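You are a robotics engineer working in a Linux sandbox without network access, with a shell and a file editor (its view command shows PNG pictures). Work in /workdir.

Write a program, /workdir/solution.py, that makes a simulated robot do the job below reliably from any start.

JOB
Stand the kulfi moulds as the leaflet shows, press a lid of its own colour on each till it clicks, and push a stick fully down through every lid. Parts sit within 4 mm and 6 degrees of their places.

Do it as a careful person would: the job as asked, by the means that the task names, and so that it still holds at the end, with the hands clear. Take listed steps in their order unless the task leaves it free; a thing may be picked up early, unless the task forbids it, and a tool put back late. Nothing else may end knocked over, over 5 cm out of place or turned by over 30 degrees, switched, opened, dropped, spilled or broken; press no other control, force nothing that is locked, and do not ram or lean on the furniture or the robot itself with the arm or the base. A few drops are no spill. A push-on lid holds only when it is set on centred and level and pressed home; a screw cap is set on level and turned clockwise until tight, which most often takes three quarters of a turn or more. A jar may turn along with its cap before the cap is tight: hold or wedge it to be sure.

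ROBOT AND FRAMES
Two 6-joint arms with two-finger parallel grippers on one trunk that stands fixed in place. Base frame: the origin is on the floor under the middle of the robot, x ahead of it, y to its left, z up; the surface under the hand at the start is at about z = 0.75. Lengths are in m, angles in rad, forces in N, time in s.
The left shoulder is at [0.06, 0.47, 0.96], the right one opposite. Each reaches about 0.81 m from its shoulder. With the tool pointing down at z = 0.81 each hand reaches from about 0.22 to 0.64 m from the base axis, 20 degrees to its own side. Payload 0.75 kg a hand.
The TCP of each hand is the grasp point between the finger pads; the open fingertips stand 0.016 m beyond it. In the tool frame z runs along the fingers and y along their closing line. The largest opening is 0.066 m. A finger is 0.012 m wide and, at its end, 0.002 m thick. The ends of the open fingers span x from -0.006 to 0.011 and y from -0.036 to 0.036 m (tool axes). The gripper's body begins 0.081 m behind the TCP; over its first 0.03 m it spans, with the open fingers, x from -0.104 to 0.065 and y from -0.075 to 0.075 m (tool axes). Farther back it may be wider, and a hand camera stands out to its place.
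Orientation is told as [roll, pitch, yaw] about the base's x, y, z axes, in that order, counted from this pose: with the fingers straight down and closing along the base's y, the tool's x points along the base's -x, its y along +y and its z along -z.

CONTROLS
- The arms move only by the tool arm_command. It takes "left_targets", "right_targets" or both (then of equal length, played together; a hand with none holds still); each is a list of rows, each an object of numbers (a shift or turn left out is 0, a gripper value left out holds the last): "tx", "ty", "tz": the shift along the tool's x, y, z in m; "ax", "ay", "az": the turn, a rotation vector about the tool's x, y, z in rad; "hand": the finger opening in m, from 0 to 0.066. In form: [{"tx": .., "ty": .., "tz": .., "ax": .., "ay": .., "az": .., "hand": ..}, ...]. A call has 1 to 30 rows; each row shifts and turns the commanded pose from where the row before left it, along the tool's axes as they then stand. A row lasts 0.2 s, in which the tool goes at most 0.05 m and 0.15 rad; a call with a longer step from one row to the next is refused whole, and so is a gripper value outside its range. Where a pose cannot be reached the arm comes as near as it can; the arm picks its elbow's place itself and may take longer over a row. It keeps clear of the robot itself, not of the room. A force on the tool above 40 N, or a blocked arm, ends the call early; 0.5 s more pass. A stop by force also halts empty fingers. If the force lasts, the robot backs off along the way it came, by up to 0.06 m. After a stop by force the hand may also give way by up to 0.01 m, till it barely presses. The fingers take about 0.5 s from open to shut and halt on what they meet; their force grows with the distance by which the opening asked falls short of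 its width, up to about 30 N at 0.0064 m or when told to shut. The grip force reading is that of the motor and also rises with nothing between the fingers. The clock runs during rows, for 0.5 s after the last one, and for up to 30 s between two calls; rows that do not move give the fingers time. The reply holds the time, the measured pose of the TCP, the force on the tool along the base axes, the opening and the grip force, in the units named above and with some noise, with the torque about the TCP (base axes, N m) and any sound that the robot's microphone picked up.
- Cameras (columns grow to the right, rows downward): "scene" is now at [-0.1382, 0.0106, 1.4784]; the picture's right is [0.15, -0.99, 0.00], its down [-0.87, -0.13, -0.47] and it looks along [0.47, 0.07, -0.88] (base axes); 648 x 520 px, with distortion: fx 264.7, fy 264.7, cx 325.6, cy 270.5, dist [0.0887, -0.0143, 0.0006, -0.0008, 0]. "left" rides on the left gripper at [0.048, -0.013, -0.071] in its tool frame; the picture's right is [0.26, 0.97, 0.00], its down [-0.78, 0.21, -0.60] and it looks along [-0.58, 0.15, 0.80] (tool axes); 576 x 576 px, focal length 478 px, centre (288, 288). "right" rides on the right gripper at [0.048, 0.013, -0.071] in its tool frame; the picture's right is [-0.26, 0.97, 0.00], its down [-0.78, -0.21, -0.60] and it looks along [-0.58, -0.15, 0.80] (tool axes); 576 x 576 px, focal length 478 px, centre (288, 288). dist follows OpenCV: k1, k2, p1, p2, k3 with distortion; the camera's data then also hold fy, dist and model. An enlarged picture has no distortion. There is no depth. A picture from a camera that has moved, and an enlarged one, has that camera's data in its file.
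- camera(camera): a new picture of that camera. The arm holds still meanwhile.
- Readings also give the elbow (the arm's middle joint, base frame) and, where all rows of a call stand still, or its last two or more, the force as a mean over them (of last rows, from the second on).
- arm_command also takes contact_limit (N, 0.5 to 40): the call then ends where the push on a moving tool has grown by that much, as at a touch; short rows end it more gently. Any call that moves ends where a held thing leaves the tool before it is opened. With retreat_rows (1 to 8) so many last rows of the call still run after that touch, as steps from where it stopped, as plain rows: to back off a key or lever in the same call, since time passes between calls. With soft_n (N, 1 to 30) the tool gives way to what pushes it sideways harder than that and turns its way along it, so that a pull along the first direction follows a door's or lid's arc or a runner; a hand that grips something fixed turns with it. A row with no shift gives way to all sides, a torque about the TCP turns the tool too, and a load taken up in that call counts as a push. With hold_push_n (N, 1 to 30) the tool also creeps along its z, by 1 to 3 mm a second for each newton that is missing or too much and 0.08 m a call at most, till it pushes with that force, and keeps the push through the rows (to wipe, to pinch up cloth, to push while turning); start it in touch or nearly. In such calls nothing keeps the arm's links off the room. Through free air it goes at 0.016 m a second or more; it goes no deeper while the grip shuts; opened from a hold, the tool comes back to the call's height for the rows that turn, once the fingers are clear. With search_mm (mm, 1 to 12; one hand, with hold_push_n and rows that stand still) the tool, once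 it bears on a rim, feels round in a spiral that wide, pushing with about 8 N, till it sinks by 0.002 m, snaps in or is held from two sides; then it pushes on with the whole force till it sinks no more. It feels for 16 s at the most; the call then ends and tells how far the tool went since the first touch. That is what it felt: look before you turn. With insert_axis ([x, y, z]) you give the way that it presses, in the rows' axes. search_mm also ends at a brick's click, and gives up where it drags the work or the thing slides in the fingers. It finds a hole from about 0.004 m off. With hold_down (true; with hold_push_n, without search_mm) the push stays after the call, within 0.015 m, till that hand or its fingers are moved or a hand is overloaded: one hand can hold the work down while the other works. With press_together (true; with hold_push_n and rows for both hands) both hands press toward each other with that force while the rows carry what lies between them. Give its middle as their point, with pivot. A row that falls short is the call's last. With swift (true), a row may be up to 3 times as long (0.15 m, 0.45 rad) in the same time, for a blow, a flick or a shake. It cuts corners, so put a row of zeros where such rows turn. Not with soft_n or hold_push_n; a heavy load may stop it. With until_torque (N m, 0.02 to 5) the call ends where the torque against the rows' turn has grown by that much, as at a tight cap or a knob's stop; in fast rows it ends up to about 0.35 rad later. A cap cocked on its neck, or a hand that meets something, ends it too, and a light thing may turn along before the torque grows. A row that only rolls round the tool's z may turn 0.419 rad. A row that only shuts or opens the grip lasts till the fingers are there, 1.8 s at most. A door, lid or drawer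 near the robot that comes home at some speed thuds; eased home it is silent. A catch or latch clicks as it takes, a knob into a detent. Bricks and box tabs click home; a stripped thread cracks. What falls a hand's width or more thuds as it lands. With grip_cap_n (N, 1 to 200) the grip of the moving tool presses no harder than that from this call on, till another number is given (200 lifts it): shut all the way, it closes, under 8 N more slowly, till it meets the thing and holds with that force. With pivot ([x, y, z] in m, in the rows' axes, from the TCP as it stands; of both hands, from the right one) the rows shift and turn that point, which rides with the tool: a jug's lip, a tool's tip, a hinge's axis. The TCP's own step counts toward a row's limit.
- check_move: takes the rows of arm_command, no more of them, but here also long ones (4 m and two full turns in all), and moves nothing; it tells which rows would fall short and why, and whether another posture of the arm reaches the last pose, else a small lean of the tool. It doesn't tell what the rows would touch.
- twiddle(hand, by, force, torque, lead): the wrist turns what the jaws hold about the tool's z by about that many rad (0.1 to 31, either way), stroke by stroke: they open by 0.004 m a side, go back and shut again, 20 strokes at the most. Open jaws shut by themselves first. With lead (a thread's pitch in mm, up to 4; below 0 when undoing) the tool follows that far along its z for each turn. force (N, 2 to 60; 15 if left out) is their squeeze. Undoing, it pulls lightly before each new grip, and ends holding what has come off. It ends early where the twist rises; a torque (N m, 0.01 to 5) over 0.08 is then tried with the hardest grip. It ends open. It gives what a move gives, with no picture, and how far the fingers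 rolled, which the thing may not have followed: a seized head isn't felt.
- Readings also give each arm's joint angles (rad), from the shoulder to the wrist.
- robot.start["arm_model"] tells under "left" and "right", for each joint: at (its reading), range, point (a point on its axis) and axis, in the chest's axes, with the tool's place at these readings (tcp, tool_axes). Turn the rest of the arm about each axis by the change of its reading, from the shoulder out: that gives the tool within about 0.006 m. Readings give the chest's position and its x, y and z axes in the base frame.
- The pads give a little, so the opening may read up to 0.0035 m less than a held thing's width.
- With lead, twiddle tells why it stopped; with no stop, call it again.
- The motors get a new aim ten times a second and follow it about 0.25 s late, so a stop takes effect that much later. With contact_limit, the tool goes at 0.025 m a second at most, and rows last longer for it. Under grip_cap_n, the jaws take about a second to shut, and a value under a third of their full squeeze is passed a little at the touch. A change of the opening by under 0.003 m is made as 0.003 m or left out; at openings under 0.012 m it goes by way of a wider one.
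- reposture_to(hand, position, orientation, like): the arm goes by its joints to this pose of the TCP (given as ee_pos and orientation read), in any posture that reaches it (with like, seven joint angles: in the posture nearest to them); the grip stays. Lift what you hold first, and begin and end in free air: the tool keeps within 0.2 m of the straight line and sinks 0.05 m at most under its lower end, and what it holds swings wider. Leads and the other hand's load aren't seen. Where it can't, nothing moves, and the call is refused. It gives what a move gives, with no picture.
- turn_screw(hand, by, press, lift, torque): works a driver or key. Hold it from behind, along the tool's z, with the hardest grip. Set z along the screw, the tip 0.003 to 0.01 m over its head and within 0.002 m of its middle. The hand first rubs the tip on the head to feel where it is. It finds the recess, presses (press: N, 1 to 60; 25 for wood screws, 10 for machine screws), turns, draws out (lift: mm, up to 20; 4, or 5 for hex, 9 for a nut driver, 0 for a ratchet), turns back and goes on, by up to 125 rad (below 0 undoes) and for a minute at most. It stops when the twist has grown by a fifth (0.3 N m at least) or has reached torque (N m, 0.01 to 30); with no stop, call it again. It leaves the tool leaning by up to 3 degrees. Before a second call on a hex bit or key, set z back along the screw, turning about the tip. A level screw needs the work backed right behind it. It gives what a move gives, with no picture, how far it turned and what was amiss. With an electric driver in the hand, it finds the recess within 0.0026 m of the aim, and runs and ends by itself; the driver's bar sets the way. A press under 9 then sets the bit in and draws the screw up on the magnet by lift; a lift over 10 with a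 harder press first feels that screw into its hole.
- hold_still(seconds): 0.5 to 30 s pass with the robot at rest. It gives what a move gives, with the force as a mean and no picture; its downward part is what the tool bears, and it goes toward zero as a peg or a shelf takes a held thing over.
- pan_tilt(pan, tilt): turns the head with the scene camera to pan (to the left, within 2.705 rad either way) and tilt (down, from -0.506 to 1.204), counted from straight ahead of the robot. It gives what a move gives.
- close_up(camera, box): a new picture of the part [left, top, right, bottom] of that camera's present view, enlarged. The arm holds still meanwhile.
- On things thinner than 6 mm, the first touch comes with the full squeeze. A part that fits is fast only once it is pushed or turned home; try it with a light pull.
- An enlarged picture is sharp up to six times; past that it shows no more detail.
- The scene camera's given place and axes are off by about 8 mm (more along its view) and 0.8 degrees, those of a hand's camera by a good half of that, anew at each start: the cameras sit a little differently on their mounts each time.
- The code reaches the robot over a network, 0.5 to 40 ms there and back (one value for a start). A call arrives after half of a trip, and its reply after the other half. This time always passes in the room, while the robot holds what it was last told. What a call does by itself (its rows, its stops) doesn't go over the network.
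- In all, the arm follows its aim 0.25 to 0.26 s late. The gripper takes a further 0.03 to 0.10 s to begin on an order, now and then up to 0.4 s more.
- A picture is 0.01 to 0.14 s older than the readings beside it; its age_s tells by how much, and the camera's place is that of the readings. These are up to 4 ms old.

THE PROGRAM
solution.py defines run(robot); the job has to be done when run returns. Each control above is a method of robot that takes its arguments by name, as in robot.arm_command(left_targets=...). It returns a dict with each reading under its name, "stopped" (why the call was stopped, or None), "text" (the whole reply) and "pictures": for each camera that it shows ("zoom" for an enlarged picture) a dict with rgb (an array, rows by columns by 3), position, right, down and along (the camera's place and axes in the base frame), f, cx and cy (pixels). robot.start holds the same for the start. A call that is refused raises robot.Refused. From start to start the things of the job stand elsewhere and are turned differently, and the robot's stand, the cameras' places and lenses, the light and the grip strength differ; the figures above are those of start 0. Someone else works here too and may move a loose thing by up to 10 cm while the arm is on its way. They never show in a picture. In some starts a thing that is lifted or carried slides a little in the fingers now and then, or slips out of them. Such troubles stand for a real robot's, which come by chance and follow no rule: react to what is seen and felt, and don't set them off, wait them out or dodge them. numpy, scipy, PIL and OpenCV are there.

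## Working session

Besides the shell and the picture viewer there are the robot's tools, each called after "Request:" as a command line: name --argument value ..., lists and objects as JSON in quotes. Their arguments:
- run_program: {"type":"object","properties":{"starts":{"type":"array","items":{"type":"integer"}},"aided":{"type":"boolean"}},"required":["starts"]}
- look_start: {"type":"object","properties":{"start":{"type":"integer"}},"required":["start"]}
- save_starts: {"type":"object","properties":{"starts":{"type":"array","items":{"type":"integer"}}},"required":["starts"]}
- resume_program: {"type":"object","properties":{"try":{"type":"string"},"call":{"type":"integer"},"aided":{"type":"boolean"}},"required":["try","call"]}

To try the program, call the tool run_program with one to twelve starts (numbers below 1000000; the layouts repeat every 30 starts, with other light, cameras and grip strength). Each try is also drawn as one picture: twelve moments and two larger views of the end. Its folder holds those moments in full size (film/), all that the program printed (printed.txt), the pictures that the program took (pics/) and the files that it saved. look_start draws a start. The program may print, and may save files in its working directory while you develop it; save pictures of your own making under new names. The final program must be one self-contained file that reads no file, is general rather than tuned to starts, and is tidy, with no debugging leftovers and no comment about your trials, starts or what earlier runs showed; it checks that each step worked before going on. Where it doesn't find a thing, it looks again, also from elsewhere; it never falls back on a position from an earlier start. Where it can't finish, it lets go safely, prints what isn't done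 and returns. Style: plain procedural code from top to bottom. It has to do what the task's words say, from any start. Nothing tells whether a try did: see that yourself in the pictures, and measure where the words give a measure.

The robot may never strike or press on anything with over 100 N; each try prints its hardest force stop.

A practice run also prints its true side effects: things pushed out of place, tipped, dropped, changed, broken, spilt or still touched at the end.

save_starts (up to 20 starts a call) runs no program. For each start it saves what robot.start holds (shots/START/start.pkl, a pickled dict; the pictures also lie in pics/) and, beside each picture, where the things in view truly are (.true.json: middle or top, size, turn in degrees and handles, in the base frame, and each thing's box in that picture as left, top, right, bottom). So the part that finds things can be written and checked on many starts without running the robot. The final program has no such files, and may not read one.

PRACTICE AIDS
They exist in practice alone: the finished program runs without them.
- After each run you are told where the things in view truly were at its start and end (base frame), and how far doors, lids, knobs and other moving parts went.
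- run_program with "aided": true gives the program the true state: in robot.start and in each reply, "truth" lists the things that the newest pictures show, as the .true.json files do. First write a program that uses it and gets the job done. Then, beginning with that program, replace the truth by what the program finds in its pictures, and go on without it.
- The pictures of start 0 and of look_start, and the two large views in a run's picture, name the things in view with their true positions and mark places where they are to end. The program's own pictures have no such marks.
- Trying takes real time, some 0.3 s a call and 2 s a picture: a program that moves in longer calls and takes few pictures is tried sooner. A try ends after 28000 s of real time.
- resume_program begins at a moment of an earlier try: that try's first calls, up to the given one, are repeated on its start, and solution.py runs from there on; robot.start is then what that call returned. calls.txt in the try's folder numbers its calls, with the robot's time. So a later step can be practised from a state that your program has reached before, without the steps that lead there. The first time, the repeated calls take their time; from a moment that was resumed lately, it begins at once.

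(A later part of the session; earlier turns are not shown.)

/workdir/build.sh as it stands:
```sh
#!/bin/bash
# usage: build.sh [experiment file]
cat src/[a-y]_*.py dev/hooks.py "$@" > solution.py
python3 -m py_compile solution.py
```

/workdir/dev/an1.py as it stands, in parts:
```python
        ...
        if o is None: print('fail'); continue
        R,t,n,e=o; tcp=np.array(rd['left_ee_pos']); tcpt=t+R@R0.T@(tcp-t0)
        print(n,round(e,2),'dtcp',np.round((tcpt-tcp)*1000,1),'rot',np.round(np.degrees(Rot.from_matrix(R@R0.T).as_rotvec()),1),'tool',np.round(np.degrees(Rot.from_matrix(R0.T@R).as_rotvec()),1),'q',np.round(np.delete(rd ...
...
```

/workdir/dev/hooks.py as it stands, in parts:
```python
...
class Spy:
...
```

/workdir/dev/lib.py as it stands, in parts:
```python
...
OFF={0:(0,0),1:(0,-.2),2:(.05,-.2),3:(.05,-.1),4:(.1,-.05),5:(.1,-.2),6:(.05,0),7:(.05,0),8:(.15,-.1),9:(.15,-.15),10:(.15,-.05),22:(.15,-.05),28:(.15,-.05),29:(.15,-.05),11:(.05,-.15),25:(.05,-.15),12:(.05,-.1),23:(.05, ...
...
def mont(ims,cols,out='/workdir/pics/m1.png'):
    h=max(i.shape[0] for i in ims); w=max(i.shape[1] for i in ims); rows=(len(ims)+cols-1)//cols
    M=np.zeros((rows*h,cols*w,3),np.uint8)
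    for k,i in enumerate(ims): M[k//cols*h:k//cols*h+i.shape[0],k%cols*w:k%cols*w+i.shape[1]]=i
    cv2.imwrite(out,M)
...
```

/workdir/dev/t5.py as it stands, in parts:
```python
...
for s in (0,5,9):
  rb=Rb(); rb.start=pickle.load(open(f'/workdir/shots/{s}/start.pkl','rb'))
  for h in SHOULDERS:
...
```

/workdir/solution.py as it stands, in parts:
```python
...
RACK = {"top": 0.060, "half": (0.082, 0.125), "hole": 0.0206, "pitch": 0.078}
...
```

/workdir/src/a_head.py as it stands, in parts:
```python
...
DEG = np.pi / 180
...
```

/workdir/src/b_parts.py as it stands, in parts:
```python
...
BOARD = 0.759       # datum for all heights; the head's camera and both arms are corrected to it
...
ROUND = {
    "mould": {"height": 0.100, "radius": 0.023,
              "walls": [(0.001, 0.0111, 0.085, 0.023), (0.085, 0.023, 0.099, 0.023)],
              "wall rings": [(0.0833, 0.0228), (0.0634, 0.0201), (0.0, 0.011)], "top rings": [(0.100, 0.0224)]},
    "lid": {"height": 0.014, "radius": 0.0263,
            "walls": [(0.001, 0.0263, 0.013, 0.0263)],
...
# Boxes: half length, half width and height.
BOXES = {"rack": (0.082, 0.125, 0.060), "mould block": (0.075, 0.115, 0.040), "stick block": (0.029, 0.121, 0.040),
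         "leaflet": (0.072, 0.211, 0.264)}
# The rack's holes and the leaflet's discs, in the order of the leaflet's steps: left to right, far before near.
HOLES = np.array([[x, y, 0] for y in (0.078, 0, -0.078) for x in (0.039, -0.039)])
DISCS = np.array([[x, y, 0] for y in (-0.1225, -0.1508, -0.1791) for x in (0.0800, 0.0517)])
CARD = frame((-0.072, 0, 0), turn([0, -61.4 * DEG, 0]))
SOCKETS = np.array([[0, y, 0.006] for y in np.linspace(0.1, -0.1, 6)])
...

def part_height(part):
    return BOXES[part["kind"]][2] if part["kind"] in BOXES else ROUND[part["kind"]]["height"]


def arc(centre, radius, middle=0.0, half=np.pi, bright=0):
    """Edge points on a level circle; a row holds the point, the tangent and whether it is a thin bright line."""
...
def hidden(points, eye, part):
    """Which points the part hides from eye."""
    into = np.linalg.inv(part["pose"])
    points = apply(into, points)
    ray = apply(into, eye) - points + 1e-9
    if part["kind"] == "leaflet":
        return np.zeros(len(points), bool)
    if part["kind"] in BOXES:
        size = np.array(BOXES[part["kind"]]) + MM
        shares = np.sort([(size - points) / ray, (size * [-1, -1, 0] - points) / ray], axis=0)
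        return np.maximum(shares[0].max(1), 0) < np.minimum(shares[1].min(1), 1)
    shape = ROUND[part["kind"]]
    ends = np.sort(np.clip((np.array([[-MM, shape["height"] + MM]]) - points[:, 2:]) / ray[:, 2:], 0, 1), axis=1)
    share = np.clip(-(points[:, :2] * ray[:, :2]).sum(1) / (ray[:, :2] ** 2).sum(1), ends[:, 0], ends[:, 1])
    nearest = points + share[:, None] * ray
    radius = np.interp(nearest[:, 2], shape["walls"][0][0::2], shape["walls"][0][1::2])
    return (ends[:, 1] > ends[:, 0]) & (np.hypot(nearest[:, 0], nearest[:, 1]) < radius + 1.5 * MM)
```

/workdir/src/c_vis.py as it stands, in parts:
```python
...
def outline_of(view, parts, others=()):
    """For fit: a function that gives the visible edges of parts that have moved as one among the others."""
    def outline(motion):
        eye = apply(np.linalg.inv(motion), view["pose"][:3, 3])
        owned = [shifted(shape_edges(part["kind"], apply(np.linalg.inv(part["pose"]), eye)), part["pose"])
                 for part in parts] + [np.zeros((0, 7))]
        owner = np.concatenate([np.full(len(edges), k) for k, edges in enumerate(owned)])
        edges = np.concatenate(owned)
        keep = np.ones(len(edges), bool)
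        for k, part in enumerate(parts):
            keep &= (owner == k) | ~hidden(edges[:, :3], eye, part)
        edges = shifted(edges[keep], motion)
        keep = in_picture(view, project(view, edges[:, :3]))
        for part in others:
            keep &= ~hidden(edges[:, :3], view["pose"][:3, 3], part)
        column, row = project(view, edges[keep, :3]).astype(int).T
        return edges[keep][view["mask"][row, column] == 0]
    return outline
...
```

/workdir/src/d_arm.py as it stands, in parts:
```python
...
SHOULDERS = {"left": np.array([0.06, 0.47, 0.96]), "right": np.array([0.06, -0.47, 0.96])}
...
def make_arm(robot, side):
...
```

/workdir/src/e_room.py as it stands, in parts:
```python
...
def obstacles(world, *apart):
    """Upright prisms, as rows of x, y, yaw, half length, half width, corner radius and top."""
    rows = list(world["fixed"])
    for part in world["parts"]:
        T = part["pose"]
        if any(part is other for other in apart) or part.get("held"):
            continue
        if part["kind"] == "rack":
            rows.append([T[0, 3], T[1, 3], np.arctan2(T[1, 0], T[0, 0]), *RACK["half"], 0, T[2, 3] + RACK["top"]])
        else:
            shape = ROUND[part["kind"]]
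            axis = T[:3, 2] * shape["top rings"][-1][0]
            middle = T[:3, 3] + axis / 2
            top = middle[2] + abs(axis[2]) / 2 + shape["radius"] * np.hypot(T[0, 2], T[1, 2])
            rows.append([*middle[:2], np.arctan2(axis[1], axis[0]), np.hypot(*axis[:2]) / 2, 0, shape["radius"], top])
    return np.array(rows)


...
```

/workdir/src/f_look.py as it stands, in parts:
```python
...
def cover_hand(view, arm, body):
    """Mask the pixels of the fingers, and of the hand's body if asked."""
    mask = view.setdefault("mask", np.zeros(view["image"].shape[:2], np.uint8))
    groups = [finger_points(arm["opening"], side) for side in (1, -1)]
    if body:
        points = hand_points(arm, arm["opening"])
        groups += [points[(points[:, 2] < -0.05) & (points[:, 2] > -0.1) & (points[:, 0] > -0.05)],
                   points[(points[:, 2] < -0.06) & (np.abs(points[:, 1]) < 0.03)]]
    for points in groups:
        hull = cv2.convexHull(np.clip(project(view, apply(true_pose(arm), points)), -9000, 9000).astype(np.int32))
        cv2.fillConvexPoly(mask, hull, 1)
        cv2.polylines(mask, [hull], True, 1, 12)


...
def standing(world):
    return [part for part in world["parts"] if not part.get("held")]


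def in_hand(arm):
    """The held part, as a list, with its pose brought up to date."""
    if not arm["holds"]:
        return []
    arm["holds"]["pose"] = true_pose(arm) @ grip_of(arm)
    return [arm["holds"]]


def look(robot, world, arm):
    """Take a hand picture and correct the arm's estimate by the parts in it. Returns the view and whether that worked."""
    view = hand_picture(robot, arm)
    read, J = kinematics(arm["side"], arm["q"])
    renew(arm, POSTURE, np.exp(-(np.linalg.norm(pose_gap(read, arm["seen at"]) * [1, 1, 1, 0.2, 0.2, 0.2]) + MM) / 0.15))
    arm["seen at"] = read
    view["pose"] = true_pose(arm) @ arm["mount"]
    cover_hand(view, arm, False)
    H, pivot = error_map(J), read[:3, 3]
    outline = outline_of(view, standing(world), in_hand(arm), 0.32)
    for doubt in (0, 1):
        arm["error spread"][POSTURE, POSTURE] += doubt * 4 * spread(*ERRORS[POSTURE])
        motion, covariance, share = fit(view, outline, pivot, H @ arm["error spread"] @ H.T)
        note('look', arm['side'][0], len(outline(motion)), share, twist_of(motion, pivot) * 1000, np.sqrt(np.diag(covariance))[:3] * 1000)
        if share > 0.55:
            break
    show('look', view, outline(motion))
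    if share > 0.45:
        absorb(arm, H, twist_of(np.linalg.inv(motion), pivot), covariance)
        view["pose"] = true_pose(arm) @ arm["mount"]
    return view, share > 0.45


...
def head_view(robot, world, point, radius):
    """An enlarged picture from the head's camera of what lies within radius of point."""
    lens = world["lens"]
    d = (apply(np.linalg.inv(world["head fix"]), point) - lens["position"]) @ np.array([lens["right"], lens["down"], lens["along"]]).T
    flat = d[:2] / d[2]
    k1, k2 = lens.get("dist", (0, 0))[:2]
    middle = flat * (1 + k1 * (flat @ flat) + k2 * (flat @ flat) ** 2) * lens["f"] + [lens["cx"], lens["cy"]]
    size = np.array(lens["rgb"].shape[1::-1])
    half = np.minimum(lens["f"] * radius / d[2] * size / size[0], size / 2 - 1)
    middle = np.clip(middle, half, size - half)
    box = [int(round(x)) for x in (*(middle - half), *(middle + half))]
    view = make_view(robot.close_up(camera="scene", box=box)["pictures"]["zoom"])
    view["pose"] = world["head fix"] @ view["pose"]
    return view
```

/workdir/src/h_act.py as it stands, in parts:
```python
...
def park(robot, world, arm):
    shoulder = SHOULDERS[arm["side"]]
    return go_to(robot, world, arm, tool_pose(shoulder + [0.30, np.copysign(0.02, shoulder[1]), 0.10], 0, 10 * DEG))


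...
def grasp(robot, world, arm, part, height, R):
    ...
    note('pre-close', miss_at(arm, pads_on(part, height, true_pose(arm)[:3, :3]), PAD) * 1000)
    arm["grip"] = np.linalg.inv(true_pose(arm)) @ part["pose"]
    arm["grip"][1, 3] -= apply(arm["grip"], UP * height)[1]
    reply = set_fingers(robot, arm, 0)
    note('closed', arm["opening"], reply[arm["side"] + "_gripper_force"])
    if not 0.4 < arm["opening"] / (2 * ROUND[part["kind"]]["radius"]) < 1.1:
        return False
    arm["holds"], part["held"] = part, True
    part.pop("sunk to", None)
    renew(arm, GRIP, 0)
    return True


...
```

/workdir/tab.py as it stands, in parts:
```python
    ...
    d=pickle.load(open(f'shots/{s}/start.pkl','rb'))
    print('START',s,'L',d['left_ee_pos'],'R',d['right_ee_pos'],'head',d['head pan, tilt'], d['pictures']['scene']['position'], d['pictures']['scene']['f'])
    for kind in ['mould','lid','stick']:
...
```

View /workdir/start0/pics/000_scene.png

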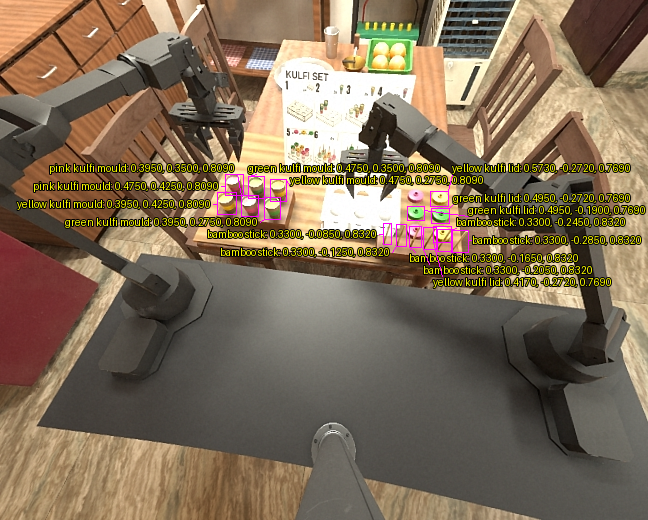

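```bash
cd /workdir && for d in runs/*; do echo $d $(ls $d/pics 2>/dev/null| grep -c png) $(ls $d/pics 2>/dev/null | grep png | head -12 | tr '\n' ' '); done; cat dev/t7.py dev/t8.py dev/t8b.py; cat shots/0/pics/000_scene.true.json | head -c 1500
```

```text
runs/002_start1 3 000_left.png 000_right.png 000_scene.png
runs/004_start8 7 000_left.png 000_right.png 000_scene.png 001_zoom.png 002_zoom.png 003_zoom.png 004_zoom.png
runs/005_start8 7 000_left.png 000_right.png 000_scene.png 001_zoom.png 002_zoom.png 003_zoom.png 004_zoom.png
runs/006_start0 4 000_left.png 000_right.png 000_scene.png 055_right.png
runs/007_start12 3 000_left.png 000_right.png 000_scene.png
runs/007_start3 3 000_left.png 000_right.png 000_scene.png
runs/007_start4 3 000_left.png 000_right.png 000_scene.png
runs/008_start0 8 000_left.png 000_right.png 000_scene.png 004_scene.png 005_zoom.png 006_zoom.png 007_zoom.png 008_zoom.png
runs/008_start28 8 000_left.png 000_right.png 000_scene.png 004_scene.png 005_zoom.png 006_zoom.png 007_zoom.png 008_zoom.png
runs/008_start5 8 000_left.png 000_right.png 000_scene.png 004_scene.png 005_zoom.png 006_zoom.png 007_zoom.png 008_zoom.png
runs/009_start3 29 000_left.png 000_right.png 000_scene.png 003_left.png 005_left.png 008_left.png 010_left.png 012_left.png 014_left.png 016_left.png 019_left.png 021_left.png
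runs/009_start4 29 000_left.png 000_right.png 000_scene.png 003_left.png 005_left.png 008_left.png 010_left.png 012_left.png 014_left.png 016_left.png 019_left.png 021_left.png
runs/010_start11 3 000_left.png 000_right.png 000_scene.png
runs/010_start12 3 000_left.png 000_right.png 000_scene.png
runs/010_start13 3 000_left.png 000_right.png 000_scene.png
runs/010_start14 3 000_left.png 000_right.png 000_scene.png
runs/010_start15 3 000_left.png 000_right.png 000_scene.png
runs/010_start17 3 000_left.png 000_right.png 000_scene.png
runs/010_start20 3 000_left.png 000_right.png 000_scene.png
runs/010_start21 3 000_left.png 000_right.png 000_scene.png
runs/010_start3 3 000_left.png 000_right.png 000_scene.png
runs/010_start4 3 000_left.png 000_right.png 000_scene.png
runs/010_start6 3 000_left.png 000_right.png 000_scene.png
runs/010_start7 3 000_left.png 000_right.png 000_scene.png
runs/011_start13 27 000_left.png 000_right.png 000_scene.png 003_left.png 004_right.png 006_left.png 007_right.png 010_left.png 011_right.png 013_left.png 014_right.png 016_left.png
runs/011_start17 27 000_left.png 000_right.png 000_scene.png 003_left.png 004_right.png 006_left.png 007_right.png 010_left.png 011_right.png 013_left.png 014_right.png 016_left.png
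runs/011_start3 27 000_left.png 000_right.png 000_scene.png 003_left.png 004_right.png 006_left.png 007_right.png 010_left.png 011_right.png 013_left.png 014_right.png 016_left.png
runs/012_start10 9 000_left.png 000_right.png 000_scene.png 003_scene.png 008_zoom.png 012_zoom.png 015_zoom.png 018_zoom.png 022_zoom.png
runs/013_start0 49 000_left.png 000_right.png 000_scene.png 005_scene.png 006_zoom.png 009_left.png 010_left.png 014_left.png 020_left.png 023_left.png 024_zoom.png 028_left.png
runs/014_start0 48 000_left.png 000_right.png 000_scene.png 005_scene.png 006_zoom.png 010_left.png 011_left.png 014_left.png 021_left.png 024_left.png 025_zoom.png 030_left.png
runs/014_start8 48 000_left.png 000_right.png 000_scene.png 005_scene.png 006_zoom.png 010_left.png 011_left.png 014_left.png 019_left.png 022_left.png 023_zoom.png 028_left.png
from lib import *
px={5:[(499,359),(472,-2),(6,423),(392,280),(425,276),(458,272),(395,314),(428,310),(461,307)],28:[(491,374),(500,16),(15,375),(393,284),(425,284.5),(458,285),(393,317),(425,317.5),(458,318)]}
def ray(v,u): d=v['pose'][:3,:3]@np.r_[(np.array(u)-v['centre'])/v['f'],1]; return v['pose'][:3,3],d/np.linalg.norm(d)
def onz(v,u,z): o,d=ray(v,u); return o+d*(z-o[2])/d[2]
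R={};VV={}
for s in (0,5,28):
  W=true_world(s); fs=sorted(glob.glob(f'/workdir/runs/008_start{s}/pics/*zoom.png')); vs=[make_view(loadpic(f[:-4])) for f in fs]
  for v in vs:
    ol=outline_of(v,W); M,C,q=fit(v,ol,v['pose'][:3,3],spread(.01,.01,.01,.012,.012,.012)); v['pose']=frame(-np.r_[OFF[s],0])@np.linalg.inv(M)@v['pose']
    if v is vs[1]: keep=M
  vs[3]['pose']=frame(-np.r_[OFF[s],0])@np.linalg.inv(keep)@make_view(loadpic(fs[3][:-4]))['pose']; VV[s]=vs
for k in range(9):
  A=0;b=0
  for s in px: o,d=ray(VV[s][3],px[s][k]); P=np.eye(3)-np.outer(d,d); A=A+P; b=b+P@o
  print(k,np.linalg.solve(A,b),[onz(VV[s][3],px[s][k],.759)[:2] for s in px] if k in (0,2) else '')
v=VV[0][1]; print('stick block',[onz(v,u,.80)[:2] for u in [(145,346),(143,422),(556,451),(535,372)]],[onz(v,u,.759)[:2] for u in [(144,461),(540,484)]])
v=VV[0][2]; print('mould block',[onz(v,u,.80)[:2] for u in [(157,354),(506,372),(548,201)]],[onz(v,u,.759)[:2] for u in [(180,394),(513,410),(556,246)]])
for s in VV:
  W=true_world(0); v=VV[s][1]; M,C,q=fit(v,outline_of(v,W[-1:],W[:-1]),W[-1]['pose'][:3,3],spread(.003,.003,.0001,.0001,.0001,.01)); print('rack',(M@W[-1]['pose'])[:3,3],q)
pickle.dump(VV,open('/tmp/VV.pkl','wb'))
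from lib import *
import lib
VV=pickle.load(open('/tmp/VV.pkl','rb')); W=true_world(0)
for s in VV:
  for v in VV[s]: v['mask']=np.zeros(v['image'].shape[:2],np.uint8)
def opt(names,x0,setf,views,part):
  x=np.array(x0,float)
  def score():
    setf(x); t=0
    for v in views:
      e=outline_of(v,[part],[p for p in W if p is not part])(np.eye(4)); o,s,_=find_edges(v,e,5); t+=(s*(np.exp(-o*o/2/.7**2)+.5*np.exp(-o*o/2/2.5**2))).mean()
    return t/len(views)/1.5
  b=score()
  for st in (1,.5,.5,.25,.25,.1):
    for k in range(len(x)):
      for sg in (1,-1):
        while True:
          x[k]+=sg*st; c=score()
          if c>b: b=c
          else: x[k]-=sg*st; break
  setf(x); print(part['kind'],round(b,2),dict(zip(names.split(),np.round(x,1).tolist())))
for p,i in ((W[-4],2),(W[-3],1)):
  def setf(x): BOXES[p['kind']]=tuple(x/1000)
  opt('l w h',np.array(BOXES[p['kind']])*1000,setf,[VV[s][i] for s in VV],p)
p=W[-2]
def setf(x):
  p['pose']=frame([x[0]/1e3,x[1]/1e3,.759]); BOXES['leaflet']=(.072,x[2]/1e3,.264); lib.CARD[:]=frame((-0.072,0,0),turn([0,-x[3]*DEG/5,0]))
  lib.DISCS[:]=np.array([[a,b,0] for b in (x[4]+x[6],x[4],x[4]-x[6]) for a in (x[5]+x[6]/2,x[5]-x[6]/2)])/1000
opt('x y w ang5 dy dx pitch',[725,94,211,307,-150.8,65.8,28.3],setf,[VV[s][3] for s in VV],p)
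mont([draw(VV[s][i],outline_of(VV[s][i],W)(np.eye(4)),sc=.8) for s,i in ((5,1),(5,2),(28,3))],3)
from lib import *
import lib
VV=pickle.load(open('/tmp/VV.pkl','rb')); W=true_world(0)
for s in VV:
  for v in VV[s]: v['mask']=np.zeros(v['image'].shape[:2],np.uint8)
def opt(names,x0,setf,views,part):
  x=np.array(x0,float)
  def score():
    setf(x); t=0
    for v in views:
      e=outline_of(v,[part],[p for p in W if p is not part])(np.eye(4)); o,s,_=find_edges(v,e,5); t+=(s*(np.exp(-o*o/2/.7**2)+.5*np.exp(-o*o/2/2.5**2))).mean()
    return t/len(views)/1.5
  b=score()
  for st in (1,.5,.5,.25,.25,.1):
    for k in range(len(x)):
      for sg in (1,-1):
        while True:
          x[k]+=sg*st; c=score()
          if c>b: b=c
          else: x[k]-=sg*st; break
  setf(x); print(part['kind'],round(b,2),dict(zip(names.split(),np.round(x,1).tolist())))

for p,i,c in ((W[-4],2,(435,350)),(W[-3],1,(330,-185))):
  def setf(x): BOXES[p['kind']]=tuple(x[:3]/1000); p['pose']=frame([x[3]/1e3,x[4]/1e3,.759])
  for h in (41,42,43,44): opt('l w h x y',[*np.array(BOXES[p['kind']][:2])*1000,h,*c] if i==1 else [75,115,h,*c],setf,[VV[s][i] for s in VV],p)
p=W[-2]
def setf(x):
  BOXES['leaflet']=(.072,x[0]/1e3,.264); lib.CARD[:]=frame((-0.072,0,0),turn([0,-x[1]*DEG/5,0]))
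  lib.DISCS[:]=np.array([[a,b,0] for b in (x[2]+x[4],x[2],x[2]-x[4]) for a in (x[3]+x[4]/2,x[3]-x[4]/2)])/1000
for it in range(3):
  for s in VV:
    v=VV[s][3]; M,C,q=fit(v,outline_of(v,[p]),p['pose'][:3,3],spread(.004,.004,.002,.005,.005,.01)); v['pose']=np.linalg.inv(M)@v['pose']; print(q,end=' ')
  opt('w ang5 dy dx pitch',[210.5,310,-151.2,65.2,28.4],setf,[VV[s][3] for s in VV],p)
{"time_s": 0.0, "things": [{"name": "green kulfi mould", "centre": [0.475, 0.35, 0.809], "size": [0.046, 0.046, 0.1], "yaw": -90.0, "tilt": 0, "foot_top_z": [0.759, 0.859], "box": [248, 176, 264, 198]}, {"name": "bamboo stick", "centre": [0.33, -0.085, 0.832], "size": [0.006, 0.006, 0.135], "yaw": -90.0, "tilt": 0, "foot_top_z": [0.765, 0.9], "box": [383, 223, 391, 244]}, {"name": "green kulfi mould", "centre": [0.395, 0.275, 0.809], "size": [0.046, 0.046, 0.1], "yaw": -90.0, "tilt": 0, "foot_top_z": [0.759, 0.859], "box": [264, 197, 280, 219]}, {"name": "bamboo stick", "centre": [0.33, -0.125, 0.832], "size": [0.006, 0.006, 0.135], "yaw": -90.0, "tilt": 0, "foot_top_z": [0.765, 0.9], "box": [396, 224, 406, 246]}, {"name": "yellow kulfi mould", "centre": [0.395, 0.425, 0.809], "size": [0.046, 0.046, 0.1], "yaw": -90.0, "tilt": 0, "foot_top_z": [0.759, 0.859], "box": [217, 192, 236, 214]}, {"name": "bamboo stick", "centre": [0.33, -0.165, 0.832], "size": [0.006, 0.006, 0.135], "yaw": -90.0, "tilt": 0, "foot_top_z": [0.765, 0.9], "box": [409, 226, 421, 247]}, {"name": "yellow kulfi mould", "centre": [0.475, 0.275, 0.809], "size": [0.046, 0.046, 0.1], "yaw": -90.0, "tilt": 0, "foot_top_z": [0.759, 0.859], "box": [270, 179, 286, 201]}, {"name": "bamboo stick", "centre": [0.33, -0.205, 0.832], "size": [0.006, 0.006, 0.135], "yaw": -90.0, "tilt": 0, "foot_top_z": [0.765, 0.9], "box": [423, 227,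 436, 249]}, {"name": "pink kulfi mould", "centre": [0.475, 0.425, 0.809], "size": [0.046
```

```bash
cd /workdir && python3 - <<'E'
import re
p='src/b_parts.py'; s=open(p).read()
s=s.replace('''"mould block": (0.075, 0.115, 0.040), "stick block": (0.029, 0.121, 0.040),
         "leaflet": (0.072, 0.211, 0.264)}''','''"mould block": (0.075, 0.115, 0.045), "stick block": (0.030, 0.120, 0.041),
         "leaflet": (0.072, 0.2105, 0.264)}''')
s=s.replace("for y in (-0.1225, -0.1508, -0.1791) for x in (0.0800, 0.0517)","for y in (-0.1228, -0.1514, -0.1800) for x in (0.0787, 0.0501)")
s=s.replace("-61.4 * DEG","-60.6 * DEG")
open(p,'w').write(s)
p='src/e_room.py'; s=open(p).read()
s=s.replace('rows = list(world["fixed"])','rows = [[0, 0, 0, 0, 0, 0, BOARD - 1]]')
s=s.replace('''        if part["kind"] == "rack":
            rows.append([T[0, 3], T[1, 3], np.arctan2(T[1, 0], T[0, 0]), *RACK["half"], 0, T[2, 3] + RACK["top"]])''','''        if part["kind"] in BOXES:
            length, width, height = BOXES[part["kind"]]
            rows.append([T[0, 3], T[1, 3], np.arctan2(T[1, 0], T[0, 0]), length, width, 0, T[2, 3] + height])''')
open(p,'w').write(s)
p='src/f_look.py'; s=open(p).read()
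s=s.replace('''def part_height(part):
    return RACK["top"] if part["kind"] == "rack" else ROUND[part["kind"]]["height"]


''','')
s=s.replace('''    outline = outline_of(view, standing(world), in_hand(arm), 0.32)
''','''    near = [part for part in standing(world) if part["kind"] != "leaflet"
            and np.linalg.norm(part["pose"][:2, 3] - pivot[:2]) < 0.3]
    outline = outline_of(view, near, in_hand(arm))
''')
s=s.replace('''view.setdefault("mask", np.zeros(view["image"].shape[:2], np.uint8))''','view["mask"]')
open(p,'w').write(s)
p='src/h_act.py'; s=open(p).read()
s=s.replace('    part.pop("sunk to", None)\n','')
open(p,'w').write(s)
E
cat > dev/t9.py <<'E'
from lib import *
ims=[]
for s in range(40):
    st=pickle.load(open(f'/workdir/shots/{s}/start.pkl','rb')); c=st['pictures']['scene']
    o=np.r_[OFF[s%30],0]; d=(o+[.46,0.05,.8]-c['position'])@np.array([c['right'],c['down'],c['along']]).T
    u=(d[:2]/d[2]*c['f']+[c['cx'],c['cy']]).astype(int)
    im=c['rgb'][max(0,u[1]-70):u[1]+50,u[0]-125:u[0]+135,::-1].copy(); cv2.putText(im,str(s),(2,14),0,.5,(255,0,0),2); ims.append(im)
    print(s,np.round(st['left_ee_pos'],2),np.round(st['right_ee_pos'],2),end='; ') if s%5==0 else None
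mont(ims,5)
E
cd dev && python3 t9.py
```

```text
0 [0.37 0.35 1.04] [ 0.35 -0.01  0.98]; 5 [0.28 0.08 1.05] [ 0.37 -0.25  1.04]; 10 [0.35 0.24 1.08] [ 0.36 -0.68  0.97]; 15 [0.34 0.1  1.  ] [ 0.27 -0.11  1.09]; 20 [0.3  0.19 1.11] [ 0.33 -0.12  1.04]; 25 [0.34 0.11 1.04] [ 0.33 -0.12  1.01]; 30 [0.38 0.28 1.01] [ 0.35 -0.06  1.01]; 35 [0.34 0.11 1.03] [ 0.35 -0.22  1.01]; 
```

View /workdir/pics/m1.png

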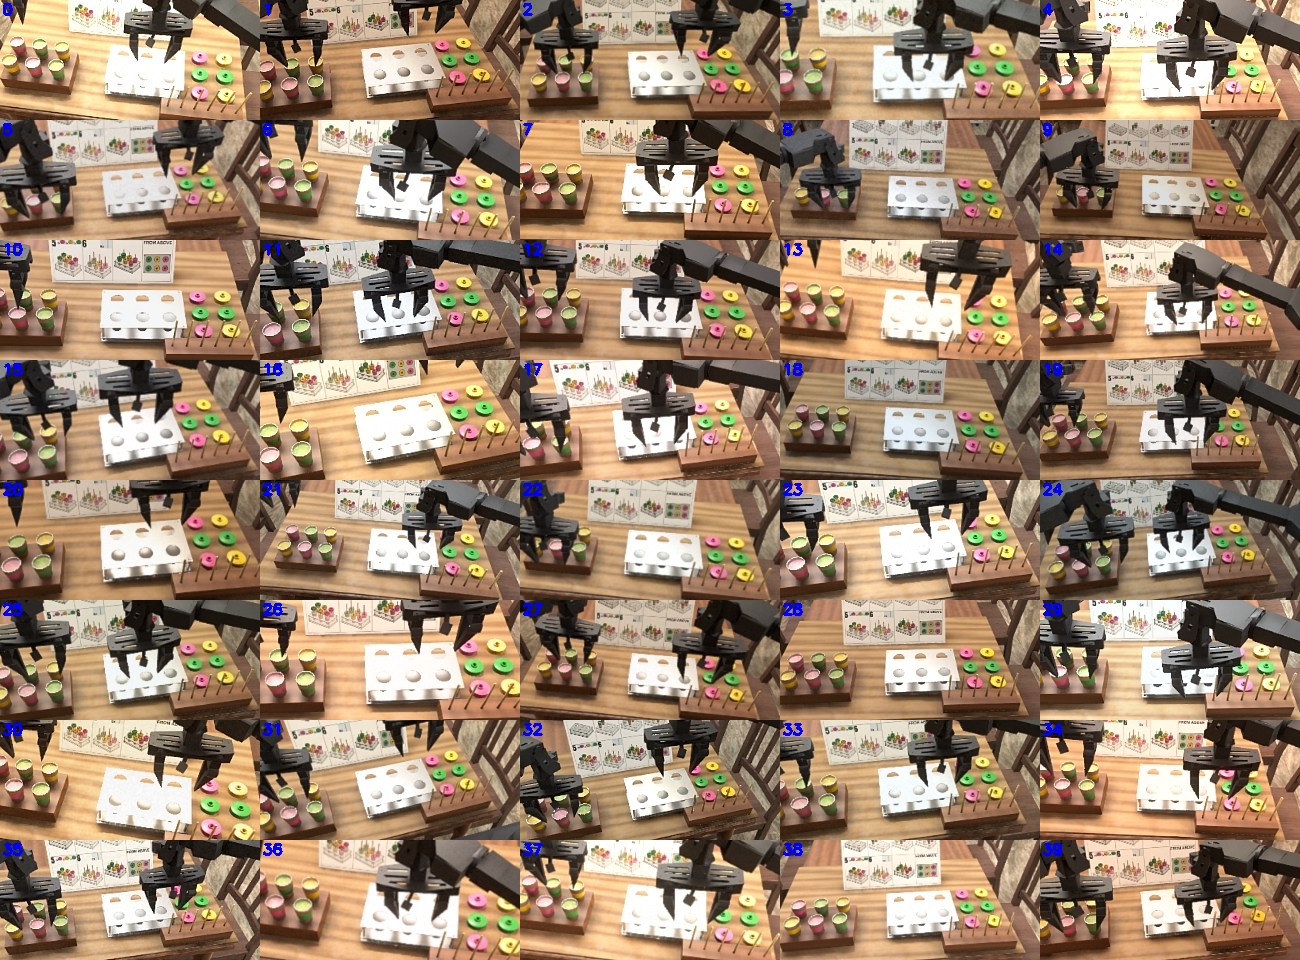

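```bash
cd /workdir && cat > dev/x3.py <<'E'
def run(robot):
    robot=Spy(robot)
    world={'parts':[],'head fix':np.eye(4)}
    arms=[make_arm(robot,s) for s in SHOULDERS]
    for a in arms: park(robot,world,a)
    robot.pan_tilt(pan=0.0,tilt=0.85)
    world['lens']=robot.camera(camera='scene')['pictures']['scene']
    head_view(robot,world,np.array([.55,0,BOARD]),.62)
    for x in (.42,.72):
        for y in (.36,.0,-.36):
            head_view(robot,world,np.array([x,y,BOARD]),.24)
E
./build.sh dev/x3.py
```

```text
(no output)
```

Request:
run_program --starts '[4,9,16,5,31,36]' --aided true

```text
start 4: the program ran to its end; ended at 9 s after 11 calls; force stops 0; side effects: none; picture: runs/015_start4/film.png
truly, at the start (base frame, m): green kulfi mould middle [0.575, 0.3, 0.809], turned -90.0 degrees; bamboo stick middle [0.43, -0.135, 0.832], turned -90.0 degrees; green kulfi mould middle [0.495, 0.225, 0.809], turned -90.0 degrees; bamboo stick middle [0.43, -0.175, 0.832], turned -90.0 degrees; yellow kulfi mould middle [0.495, 0.375, 0.809], turned -90.0 degrees; bamboo stick middle [0.43, -0.215, 0.832], turned -90.0 degrees; yellow kulfi mould middle [0.575, 0.225, 0.809], turned -90.0 degrees; bamboo stick middle [0.43, -0.255, 0.832], turned -90.0 degrees; pink kulfi mould middle [0.575, 0.375, 0.809], turned -90.0 degrees; bamboo stick middle [0.43, -0.295, 0.832], turned -90.0 degrees; pink kulfi mould middle [0.495, 0.3, 0.809], turned -90.0 degrees; bamboo stick middle [0.43, -0.335, 0.832], turned -90.0 degrees; green kulfi lid middle [0.595, -0.24, 0.769], turned 0.0 degrees; green kulfi lid middle [0.595, -0.322, 0.769], turned 0.0 degrees; yellow kulfi lid middle [0.673, -0.322, 0.769], turned 0.0 degrees; yellow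 kulfi lid middle [0.517, -0.322, 0.769], turned -90.0 degrees
truly, at the end (base frame, m): green kulfi mould middle [0.575, 0.3, 0.809], turned -90.0 degrees; bamboo stick middle [0.43, -0.135, 0.832], turned -90.0 degrees; green kulfi mould middle [0.495, 0.225, 0.809], turned -90.0 degrees; bamboo stick middle [0.43, -0.175, 0.832], turned -90.0 degrees; yellow kulfi mould middle [0.495, 0.375, 0.809], turned -90.0 degrees; bamboo stick middle [0.43, -0.215, 0.832], turned -90.0 degrees; yellow kulfi mould middle [0.575, 0.225, 0.809], turned -90.0 degrees; bamboo stick middle [0.43, -0.255, 0.832], turned -90.0 degrees; pink kulfi mould middle [0.575, 0.375, 0.809], turned -90.0 degrees; bamboo stick middle [0.43, -0.295, 0.832], turned -90.0 degrees; pink kulfi mould middle [0.495, 0.3, 0.809], turned -90.0 degrees; bamboo stick middle [0.43, -0.335, 0.832], turned -90.0 degrees; green kulfi lid middle [0.595, -0.24, 0.769], turned 0.0 degrees; green kulfi lid middle [0.595, -0.322, 0.769], turned 0.0 degrees; yellow kulfi lid middle [0.673, -0.322, 0.769], turned 0.0 degrees; yellow kulfi lid middle [0.517, -0.322, 0.769], turned -90.0 degrees

start 9: the program ran to its end; ended at 9 s after 11 calls; force stops 0; side effects: none; picture: runs/015_start9/film.png
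truly, at the start (base frame, m): green kulfi mould middle [0.625, 0.2, 0.809], turned -90.0 degrees; bamboo stick middle [0.48, -0.235, 0.832], turned -90.0 degrees; green kulfi mould middle [0.545, 0.125, 0.809], turned -90.0 degrees; bamboo stick middle [0.48, -0.275, 0.832], turned -90.0 degrees; yellow kulfi mould middle [0.545, 0.275, 0.809], turned -90.0 degrees; bamboo stick middle [0.48, -0.315, 0.832], turned -90.0 degrees; yellow kulfi mould middle [0.625, 0.125, 0.809], turned -90.0 degrees; bamboo stick middle [0.48, -0.355, 0.832], turned -90.0 degrees; pink kulfi mould middle [0.625, 0.275, 0.809], turned -90.0 degrees; bamboo stick middle [0.48, -0.395, 0.832], turned -90.0 degrees; pink kulfi mould middle [0.545, 0.2, 0.809], turned -90.0 degrees; bamboo stick middle [0.48, -0.435, 0.832], turned -90.0 degrees; green kulfi lid middle [0.645, -0.34, 0.769], turned 0.0 degrees; green kulfi lid middle [0.645, -0.422, 0.769], turned 0.0 degrees; yellow kulfi lid middle [0.723, -0.422, 0.769], turned 0.0 degrees; yellow kulfi lid middle [0.567, -0.422, 0.769], turned -90.0 degrees
truly, at the end (base frame, m): green kulfi mould middle [0.625, 0.2, 0.809], turned -90.0 degrees; bamboo stick middle [0.48, -0.235, 0.832], turned -90.0 degrees; green kulfi mould middle [0.545, 0.125, 0.809], turned -90.0 degrees; bamboo stick middle [0.48, -0.275, 0.832], turned -90.0 degrees; yellow kulfi mould middle [0.545, 0.275, 0.809], turned -90.0 degrees; bamboo stick middle [0.48, -0.315, 0.832], turned -90.0 degrees; yellow kulfi mould middle [0.625, 0.125, 0.809], turned -90.0 degrees; bamboo stick middle [0.48, -0.355, 0.832], turned -90.0 degrees; pink kulfi mould middle [0.625, 0.275, 0.809], turned -90.0 degrees; bamboo stick middle [0.48, -0.395, 0.832], turned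 -90.0 degrees; pink kulfi mould middle [0.545, 0.2, 0.809], turned -90.0 degrees; bamboo stick middle [0.48, -0.435, 0.832], turned -90.0 degrees; green kulfi lid middle [0.645, -0.34, 0.769], turned 0.0 degrees; green kulfi lid middle [0.645, -0.422, 0.769], turned 0.0 degrees; yellow kulfi lid middle [0.723, -0.422, 0.769], turned 0.0 degrees; yellow kulfi lid middle [0.567, -0.422, 0.769], turned -90.0 degrees

start 16: the program ran to its end; ended at 9 s after 11 calls; force stops 0; side effects: none; picture: runs/015_start16/film.png
truly, at the start (base frame, m): green kulfi mould middle [0.475, 0.15, 0.809], turned -90.0 degrees; bamboo stick middle [0.33, -0.285, 0.832], turned -90.0 degrees; green kulfi mould middle [0.395, 0.075, 0.809], turned -90.0 degrees; bamboo stick middle [0.33, -0.325, 0.832], turned -90.0 degrees; yellow kulfi mould middle [0.395, 0.225, 0.809], turned -90.0 degrees; bamboo stick middle [0.33, -0.365, 0.832], turned -90.0 degrees; yellow kulfi mould middle [0.475, 0.075, 0.809], turned -90.0 degrees; bamboo stick middle [0.33, -0.405, 0.832], turned -90.0 degrees; pink kulfi mould middle [0.475, 0.225, 0.809], turned -90.0 degrees; bamboo stick middle [0.33, -0.445, 0.832], turned -90.0 degrees; pink kulfi mould middle [0.395, 0.15, 0.809], turned -90.0 degrees; bamboo stick middle [0.33, -0.485, 0.832], turned -90.0 degrees; green kulfi lid middle [0.495, -0.39, 0.769], turned 0.0 degrees; green kulfi lid middle [0.495, -0.472, 0.769], turned 0.0 degrees; yellow kulfi lid middle [0.573, -0.472, 0.769], turned 0.0 degrees; yellow kulfi lid middle [0.417, -0.472, 0.769], turned -90.0 degrees
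truly, at the end (base frame, m): green kulfi mould middle [0.475, 0.15, 0.809], turned -90.0 degrees; bamboo stick middle [0.33, -0.285, 0.832], turned -90.0 degrees; green kulfi mould middle [0.395, 0.075, 0.809], turned -90.0 degrees; bamboo stick middle [0.33, -0.325, 0.832], turned -90.0 degrees; yellow kulfi mould middle [0.395, 0.225, 0.809], turned -90.0 degrees; bamboo stick middle [0.33, -0.365, 0.832], turned -90.0 degrees; yellow kulfi mould middle [0.475, 0.075, 0.809], turned -90.0 degrees; bamboo stick middle [0.33, -0.405, 0.832], turned -90.0 degrees; pink kulfi mould middle [0.475, 0.225, 0.809], turned -90.0 degrees; bamboo stick middle [0.33, -0.445, 0.832], turned -90.0 degrees; pink kulfi mould middle [0.395, 0.15, 0.809], turned -90.0 degrees; bamboo stick middle [0.33, -0.485, 0.832], turned -90.0 degrees; green kulfi lid middle [0.495, -0.39, 0.769], turned 0.0 degrees; green kulfi lid middle [0.495, -0.472, 0.769], turned 0.0 degrees; yellow kulfi lid middle [0.573, -0.472, 0.769], turned 0.0 degrees; yellow kulfi lid middle [0.417, -0.472, 0.769], turned -90.0 degrees

start 5: the program ran to its end; ended at 9 s after 11 calls; force stops 0; side effects: none; picture: runs/015_start5/film.png
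truly, at the start (base frame, m): green kulfi mould middle [0.575, 0.15, 0.809], turned -90.0 degrees; bamboo stick middle [0.43, -0.285, 0.832], turned -90.0 degrees; green kulfi mould middle [0.495, 0.075, 0.809], turned -90.0 degrees; bamboo stick middle [0.43, -0.325, 0.832], turned -90.0 degrees; yellow kulfi mould middle [0.495, 0.225, 0.809], turned -90.0 degrees; bamboo stick middle [0.43, -0.365, 0.832], turned -90.0 degrees; yellow kulfi mould middle [0.575, 0.075, 0.809], turned -90.0 degrees; bamboo stick middle [0.43, -0.405, 0.832], turned -90.0 degrees; pink kulfi mould middle [0.575, 0.225, 0.809], turned -90.0 degrees; bamboo stick middle [0.43, -0.445, 0.832], turned -90.0 degrees; pink kulfi mould middle [0.495, 0.15, 0.809], turned -90.0 degrees; bamboo stick middle [0.43, -0.485, 0.832], turned -90.0 degrees; green kulfi lid middle [0.595, -0.39, 0.769], turned 0.0 degrees; green kulfi lid middle [0.595, -0.472, 0.769], turned 0.0 degrees; yellow kulfi lid middle [0.673, -0.472, 0.769], turned 0.0 degrees; yellow kulfi lid middle [0.517, -0.472, 0.769], turned -90.0 degrees
truly, at the end (base frame, m): green kulfi mould middle [0.575, 0.15, 0.809], turned -90.0 degrees; bamboo stick middle [0.43, -0.285, 0.832], turned -90.0 degrees; green kulfi mould middle [0.495, 0.075, 0.809], turned -90.0 degrees; bamboo stick middle [0.43, -0.325, 0.832], turned -90.0 degrees; yellow kulfi mould middle [0.495, 0.225, 0.809], turned -90.0 degrees; bamboo stick middle [0.43, -0.365, 0.832], turned -90.0 degrees; yellow kulfi mould middle [0.575, 0.075, 0.809], turned -90.0 degrees; bamboo stick middle [0.43, -0.405, 0.832], turned -90.0 degrees; pink kulfi mould middle [0.575, 0.225, 0.809], turned -90.0 degrees; bamboo stick middle [0.43, -0.445, 0.832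], turned -90.0 degrees; pink kulfi mould middle [0.495, 0.15, 0.809], turned -90.0 degrees; bamboo stick middle [0.43, -0.485, 0.832], turned -90.0 degrees; green kulfi lid middle [0.595, -0.39, 0.769], turned 0.0 degrees; green kulfi lid middle [0.595, -0.472, 0.769], turned 0.0 degrees; yellow kulfi lid middle [0.673, -0.472, 0.769], turned 0.0 degrees; yellow kulfi lid middle [0.517, -0.472, 0.769], turned -90.0 degrees

start 31: the program ran to its end; ended at 9 s after 11 calls; force stops 0; side effects: none; picture: runs/015_start31/film.png
truly, at the start (base frame, m): green kulfi mould middle [0.475, 0.15, 0.809], turned -90.0 degrees; bamboo stick middle [0.33, -0.285, 0.832], turned -90.0 degrees; green kulfi mould middle [0.395, 0.075, 0.809], turned -90.0 degrees; bamboo stick middle [0.33, -0.325, 0.832], turned -90.0 degrees; yellow kulfi mould middle [0.395, 0.225, 0.809], turned -90.0 degrees; bamboo stick middle [0.33, -0.365, 0.832], turned -90.0 degrees; yellow kulfi mould middle [0.475, 0.075, 0.809], turned -90.0 degrees; bamboo stick middle [0.33, -0.405, 0.832], turned -90.0 degrees; pink kulfi mould middle [0.475, 0.225, 0.809], turned -90.0 degrees; bamboo stick middle [0.33, -0.445, 0.832], turned -90.0 degrees; pink kulfi mould middle [0.395, 0.15, 0.809], turned -90.0 degrees; bamboo stick middle [0.33, -0.485, 0.832], turned -90.0 degrees; green kulfi lid middle [0.495, -0.39, 0.769], turned 0.0 degrees; green kulfi lid middle [0.495, -0.472, 0.769], turned 0.0 degrees; yellow kulfi lid middle [0.573, -0.472, 0.769], turned 0.0 degrees; yellow kulfi lid middle [0.417, -0.472, 0.769], turned -90.0 degrees
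truly, at the end (base frame, m): green kulfi mould middle [0.475, 0.15, 0.809], turned -90.0 degrees; bamboo stick middle [0.33, -0.285, 0.832], turned -90.0 degrees; green kulfi mould middle [0.395, 0.075, 0.809], turned -90.0 degrees; bamboo stick middle [0.33, -0.325, 0.832], turned -90.0 degrees; yellow kulfi mould middle [0.395, 0.225, 0.809], turned -90.0 degrees; bamboo stick middle [0.33, -0.365, 0.832], turned -90.0 degrees; yellow kulfi mould middle [0.475, 0.075, 0.809], turned -90.0 degrees; bamboo stick middle [0.33, -0.405, 0.832], turned -90.0 degrees; pink kulfi mould middle [0.475, 0.225, 0.809], turned -90.0 degrees; bamboo stick middle [0.33, -0.445, 0.832], turned -90.0 degrees; pink kulfi mould middle [0.395, 0.15, 0.809], turned -90.0 degrees; bamboo stick middle [0.33, -0.485, 0.832], turned -90.0 degrees; green kulfi lid middle [0.495, -0.39, 0.769], turned 0.0 degrees; green kulfi lid middle [0.495, -0.472, 0.769], turned 0.0 degrees; yellow kulfi lid middle [0.573, -0.472, 0.769], turned 0.0 degrees; yellow kulfi lid middle [0.417, -0.472, 0.769], turned -90.0 degrees

start 36: the program ran to its end; ended at 8 s after 11 calls; force stops 0; side effects: none; picture: runs/015_start36/film.png
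truly, at the start (base frame, m): green kulfi mould middle [0.525, 0.35, 0.809], turned -90.0 degrees; bamboo stick middle [0.38, -0.085, 0.832], turned -90.0 degrees; green kulfi mould middle [0.445, 0.275, 0.809], turned -90.0 degrees; bamboo stick middle [0.38, -0.125, 0.832], turned -90.0 degrees; yellow kulfi mould middle [0.445, 0.425, 0.809], turned -90.0 degrees; bamboo stick middle [0.38, -0.165, 0.832], turned -90.0 degrees; yellow kulfi mould middle [0.525, 0.275, 0.809], turned -90.0 degrees; bamboo stick middle [0.38, -0.205, 0.832], turned -90.0 degrees; pink kulfi mould middle [0.525, 0.425, 0.809], turned -90.0 degrees; bamboo stick middle [0.38, -0.245, 0.832], turned -90.0 degrees; pink kulfi mould middle [0.445, 0.35, 0.809], turned -90.0 degrees; bamboo stick middle [0.38, -0.285, 0.832], turned -90.0 degrees; green kulfi lid middle [0.545, -0.19, 0.769], turned 0.0 degrees; green kulfi lid middle [0.545, -0.272, 0.769], turned 0.0 degrees; yellow kulfi lid middle [0.623, -0.272, 0.769], turned 0.0 degrees; yellow kulfi lid middle [0.467, -0.272, 0.769], turned -90.0 degrees
truly, at the end (base frame, m): green kulfi mould middle [0.525, 0.35, 0.809], turned -90.0 degrees; bamboo stick middle [0.38, -0.085, 0.832], turned -90.0 degrees; green kulfi mould middle [0.445, 0.275, 0.809], turned -90.0 degrees; bamboo stick middle [0.38, -0.125, 0.832], turned -90.0 degrees; yellow kulfi mould middle [0.445, 0.425, 0.809], turned -90.0 degrees; bamboo stick middle [0.38, -0.165, 0.832], turned -90.0 degrees; yellow kulfi mould middle [0.525, 0.275, 0.809], turned -90.0 degrees; bamboo stick middle [0.38, -0.205, 0.832], turned -90.0 degrees; pink kulfi mould middle [0.525, 0.425, 0.809], turned -90.0 degrees; bamboo stick middle [0.38, -0.245, 0.832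], turned -90.0 degrees; pink kulfi mould middle [0.445, 0.35, 0.809], turned -90.0 degrees; bamboo stick middle [0.38, -0.285, 0.832], turned -90.0 degrees; green kulfi lid middle [0.545, -0.19, 0.769], turned 0.0 degrees; green kulfi lid middle [0.545, -0.272, 0.769], turned 0.0 degrees; yellow kulfi lid middle [0.623, -0.272, 0.769], turned 0.0 degrees; yellow kulfi lid middle [0.467, -0.272, 0.769], turned -90.0 degrees
```

```bash
cd /workdir && ls runs/015_start4/pics | grep png | tr '\n' ' '; python3 dev/mont.py pics/m1.png 3 0.75 runs/015_start{4,9,16,5,31,36}/pics/005_zoom.png 2>&1 | tail -1; cat dev/mont.py
```

```text
000_left.png 000_right.png 000_scene.png 005_scene.png 006_zoom.png 007_zoom.png 008_zoom.png 009_zoom.png 010_zoom.png 011_zoom.png 012_zoom.png 
import sys,cv2,numpy as np
out=sys.argv[1]; cols=int(sys.argv[2]); sc=float(sys.argv[3])
ims=[cv2.imread(f) for f in sys.argv[4:]]
ims=[cv2.resize(i,None,fx=sc,fy=sc,interpolation=cv2.INTER_AREA if sc<1 else cv2.INTER_CUBIC) for i in ims]
h=max(i.shape[0] for i in ims); w=max(i.shape[1] for i in ims)
rows=(len(ims)+cols-1)//cols
M=np.zeros((rows*h,cols*w,3),np.uint8)
for k,i in enumerate(ims):
    M[k//cols*h:k//cols*h+i.shape[0],k%cols*w:k%cols*w+i.shape[1]]=i
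    cv2.putText(M,sys.argv[4+k].split('/')[-1][:-4],(k%cols*w+3,k//cols*h+14),0,0.45,(0,255,255),1)
cv2.imwrite(out,M)
```

```bash
cd /workdir && python3 dev/mont.py pics/m1.png 3 0.8 runs/015_start{4,9,16,5,31,36}/pics/006_zoom.png
```

```text
(no output)
```

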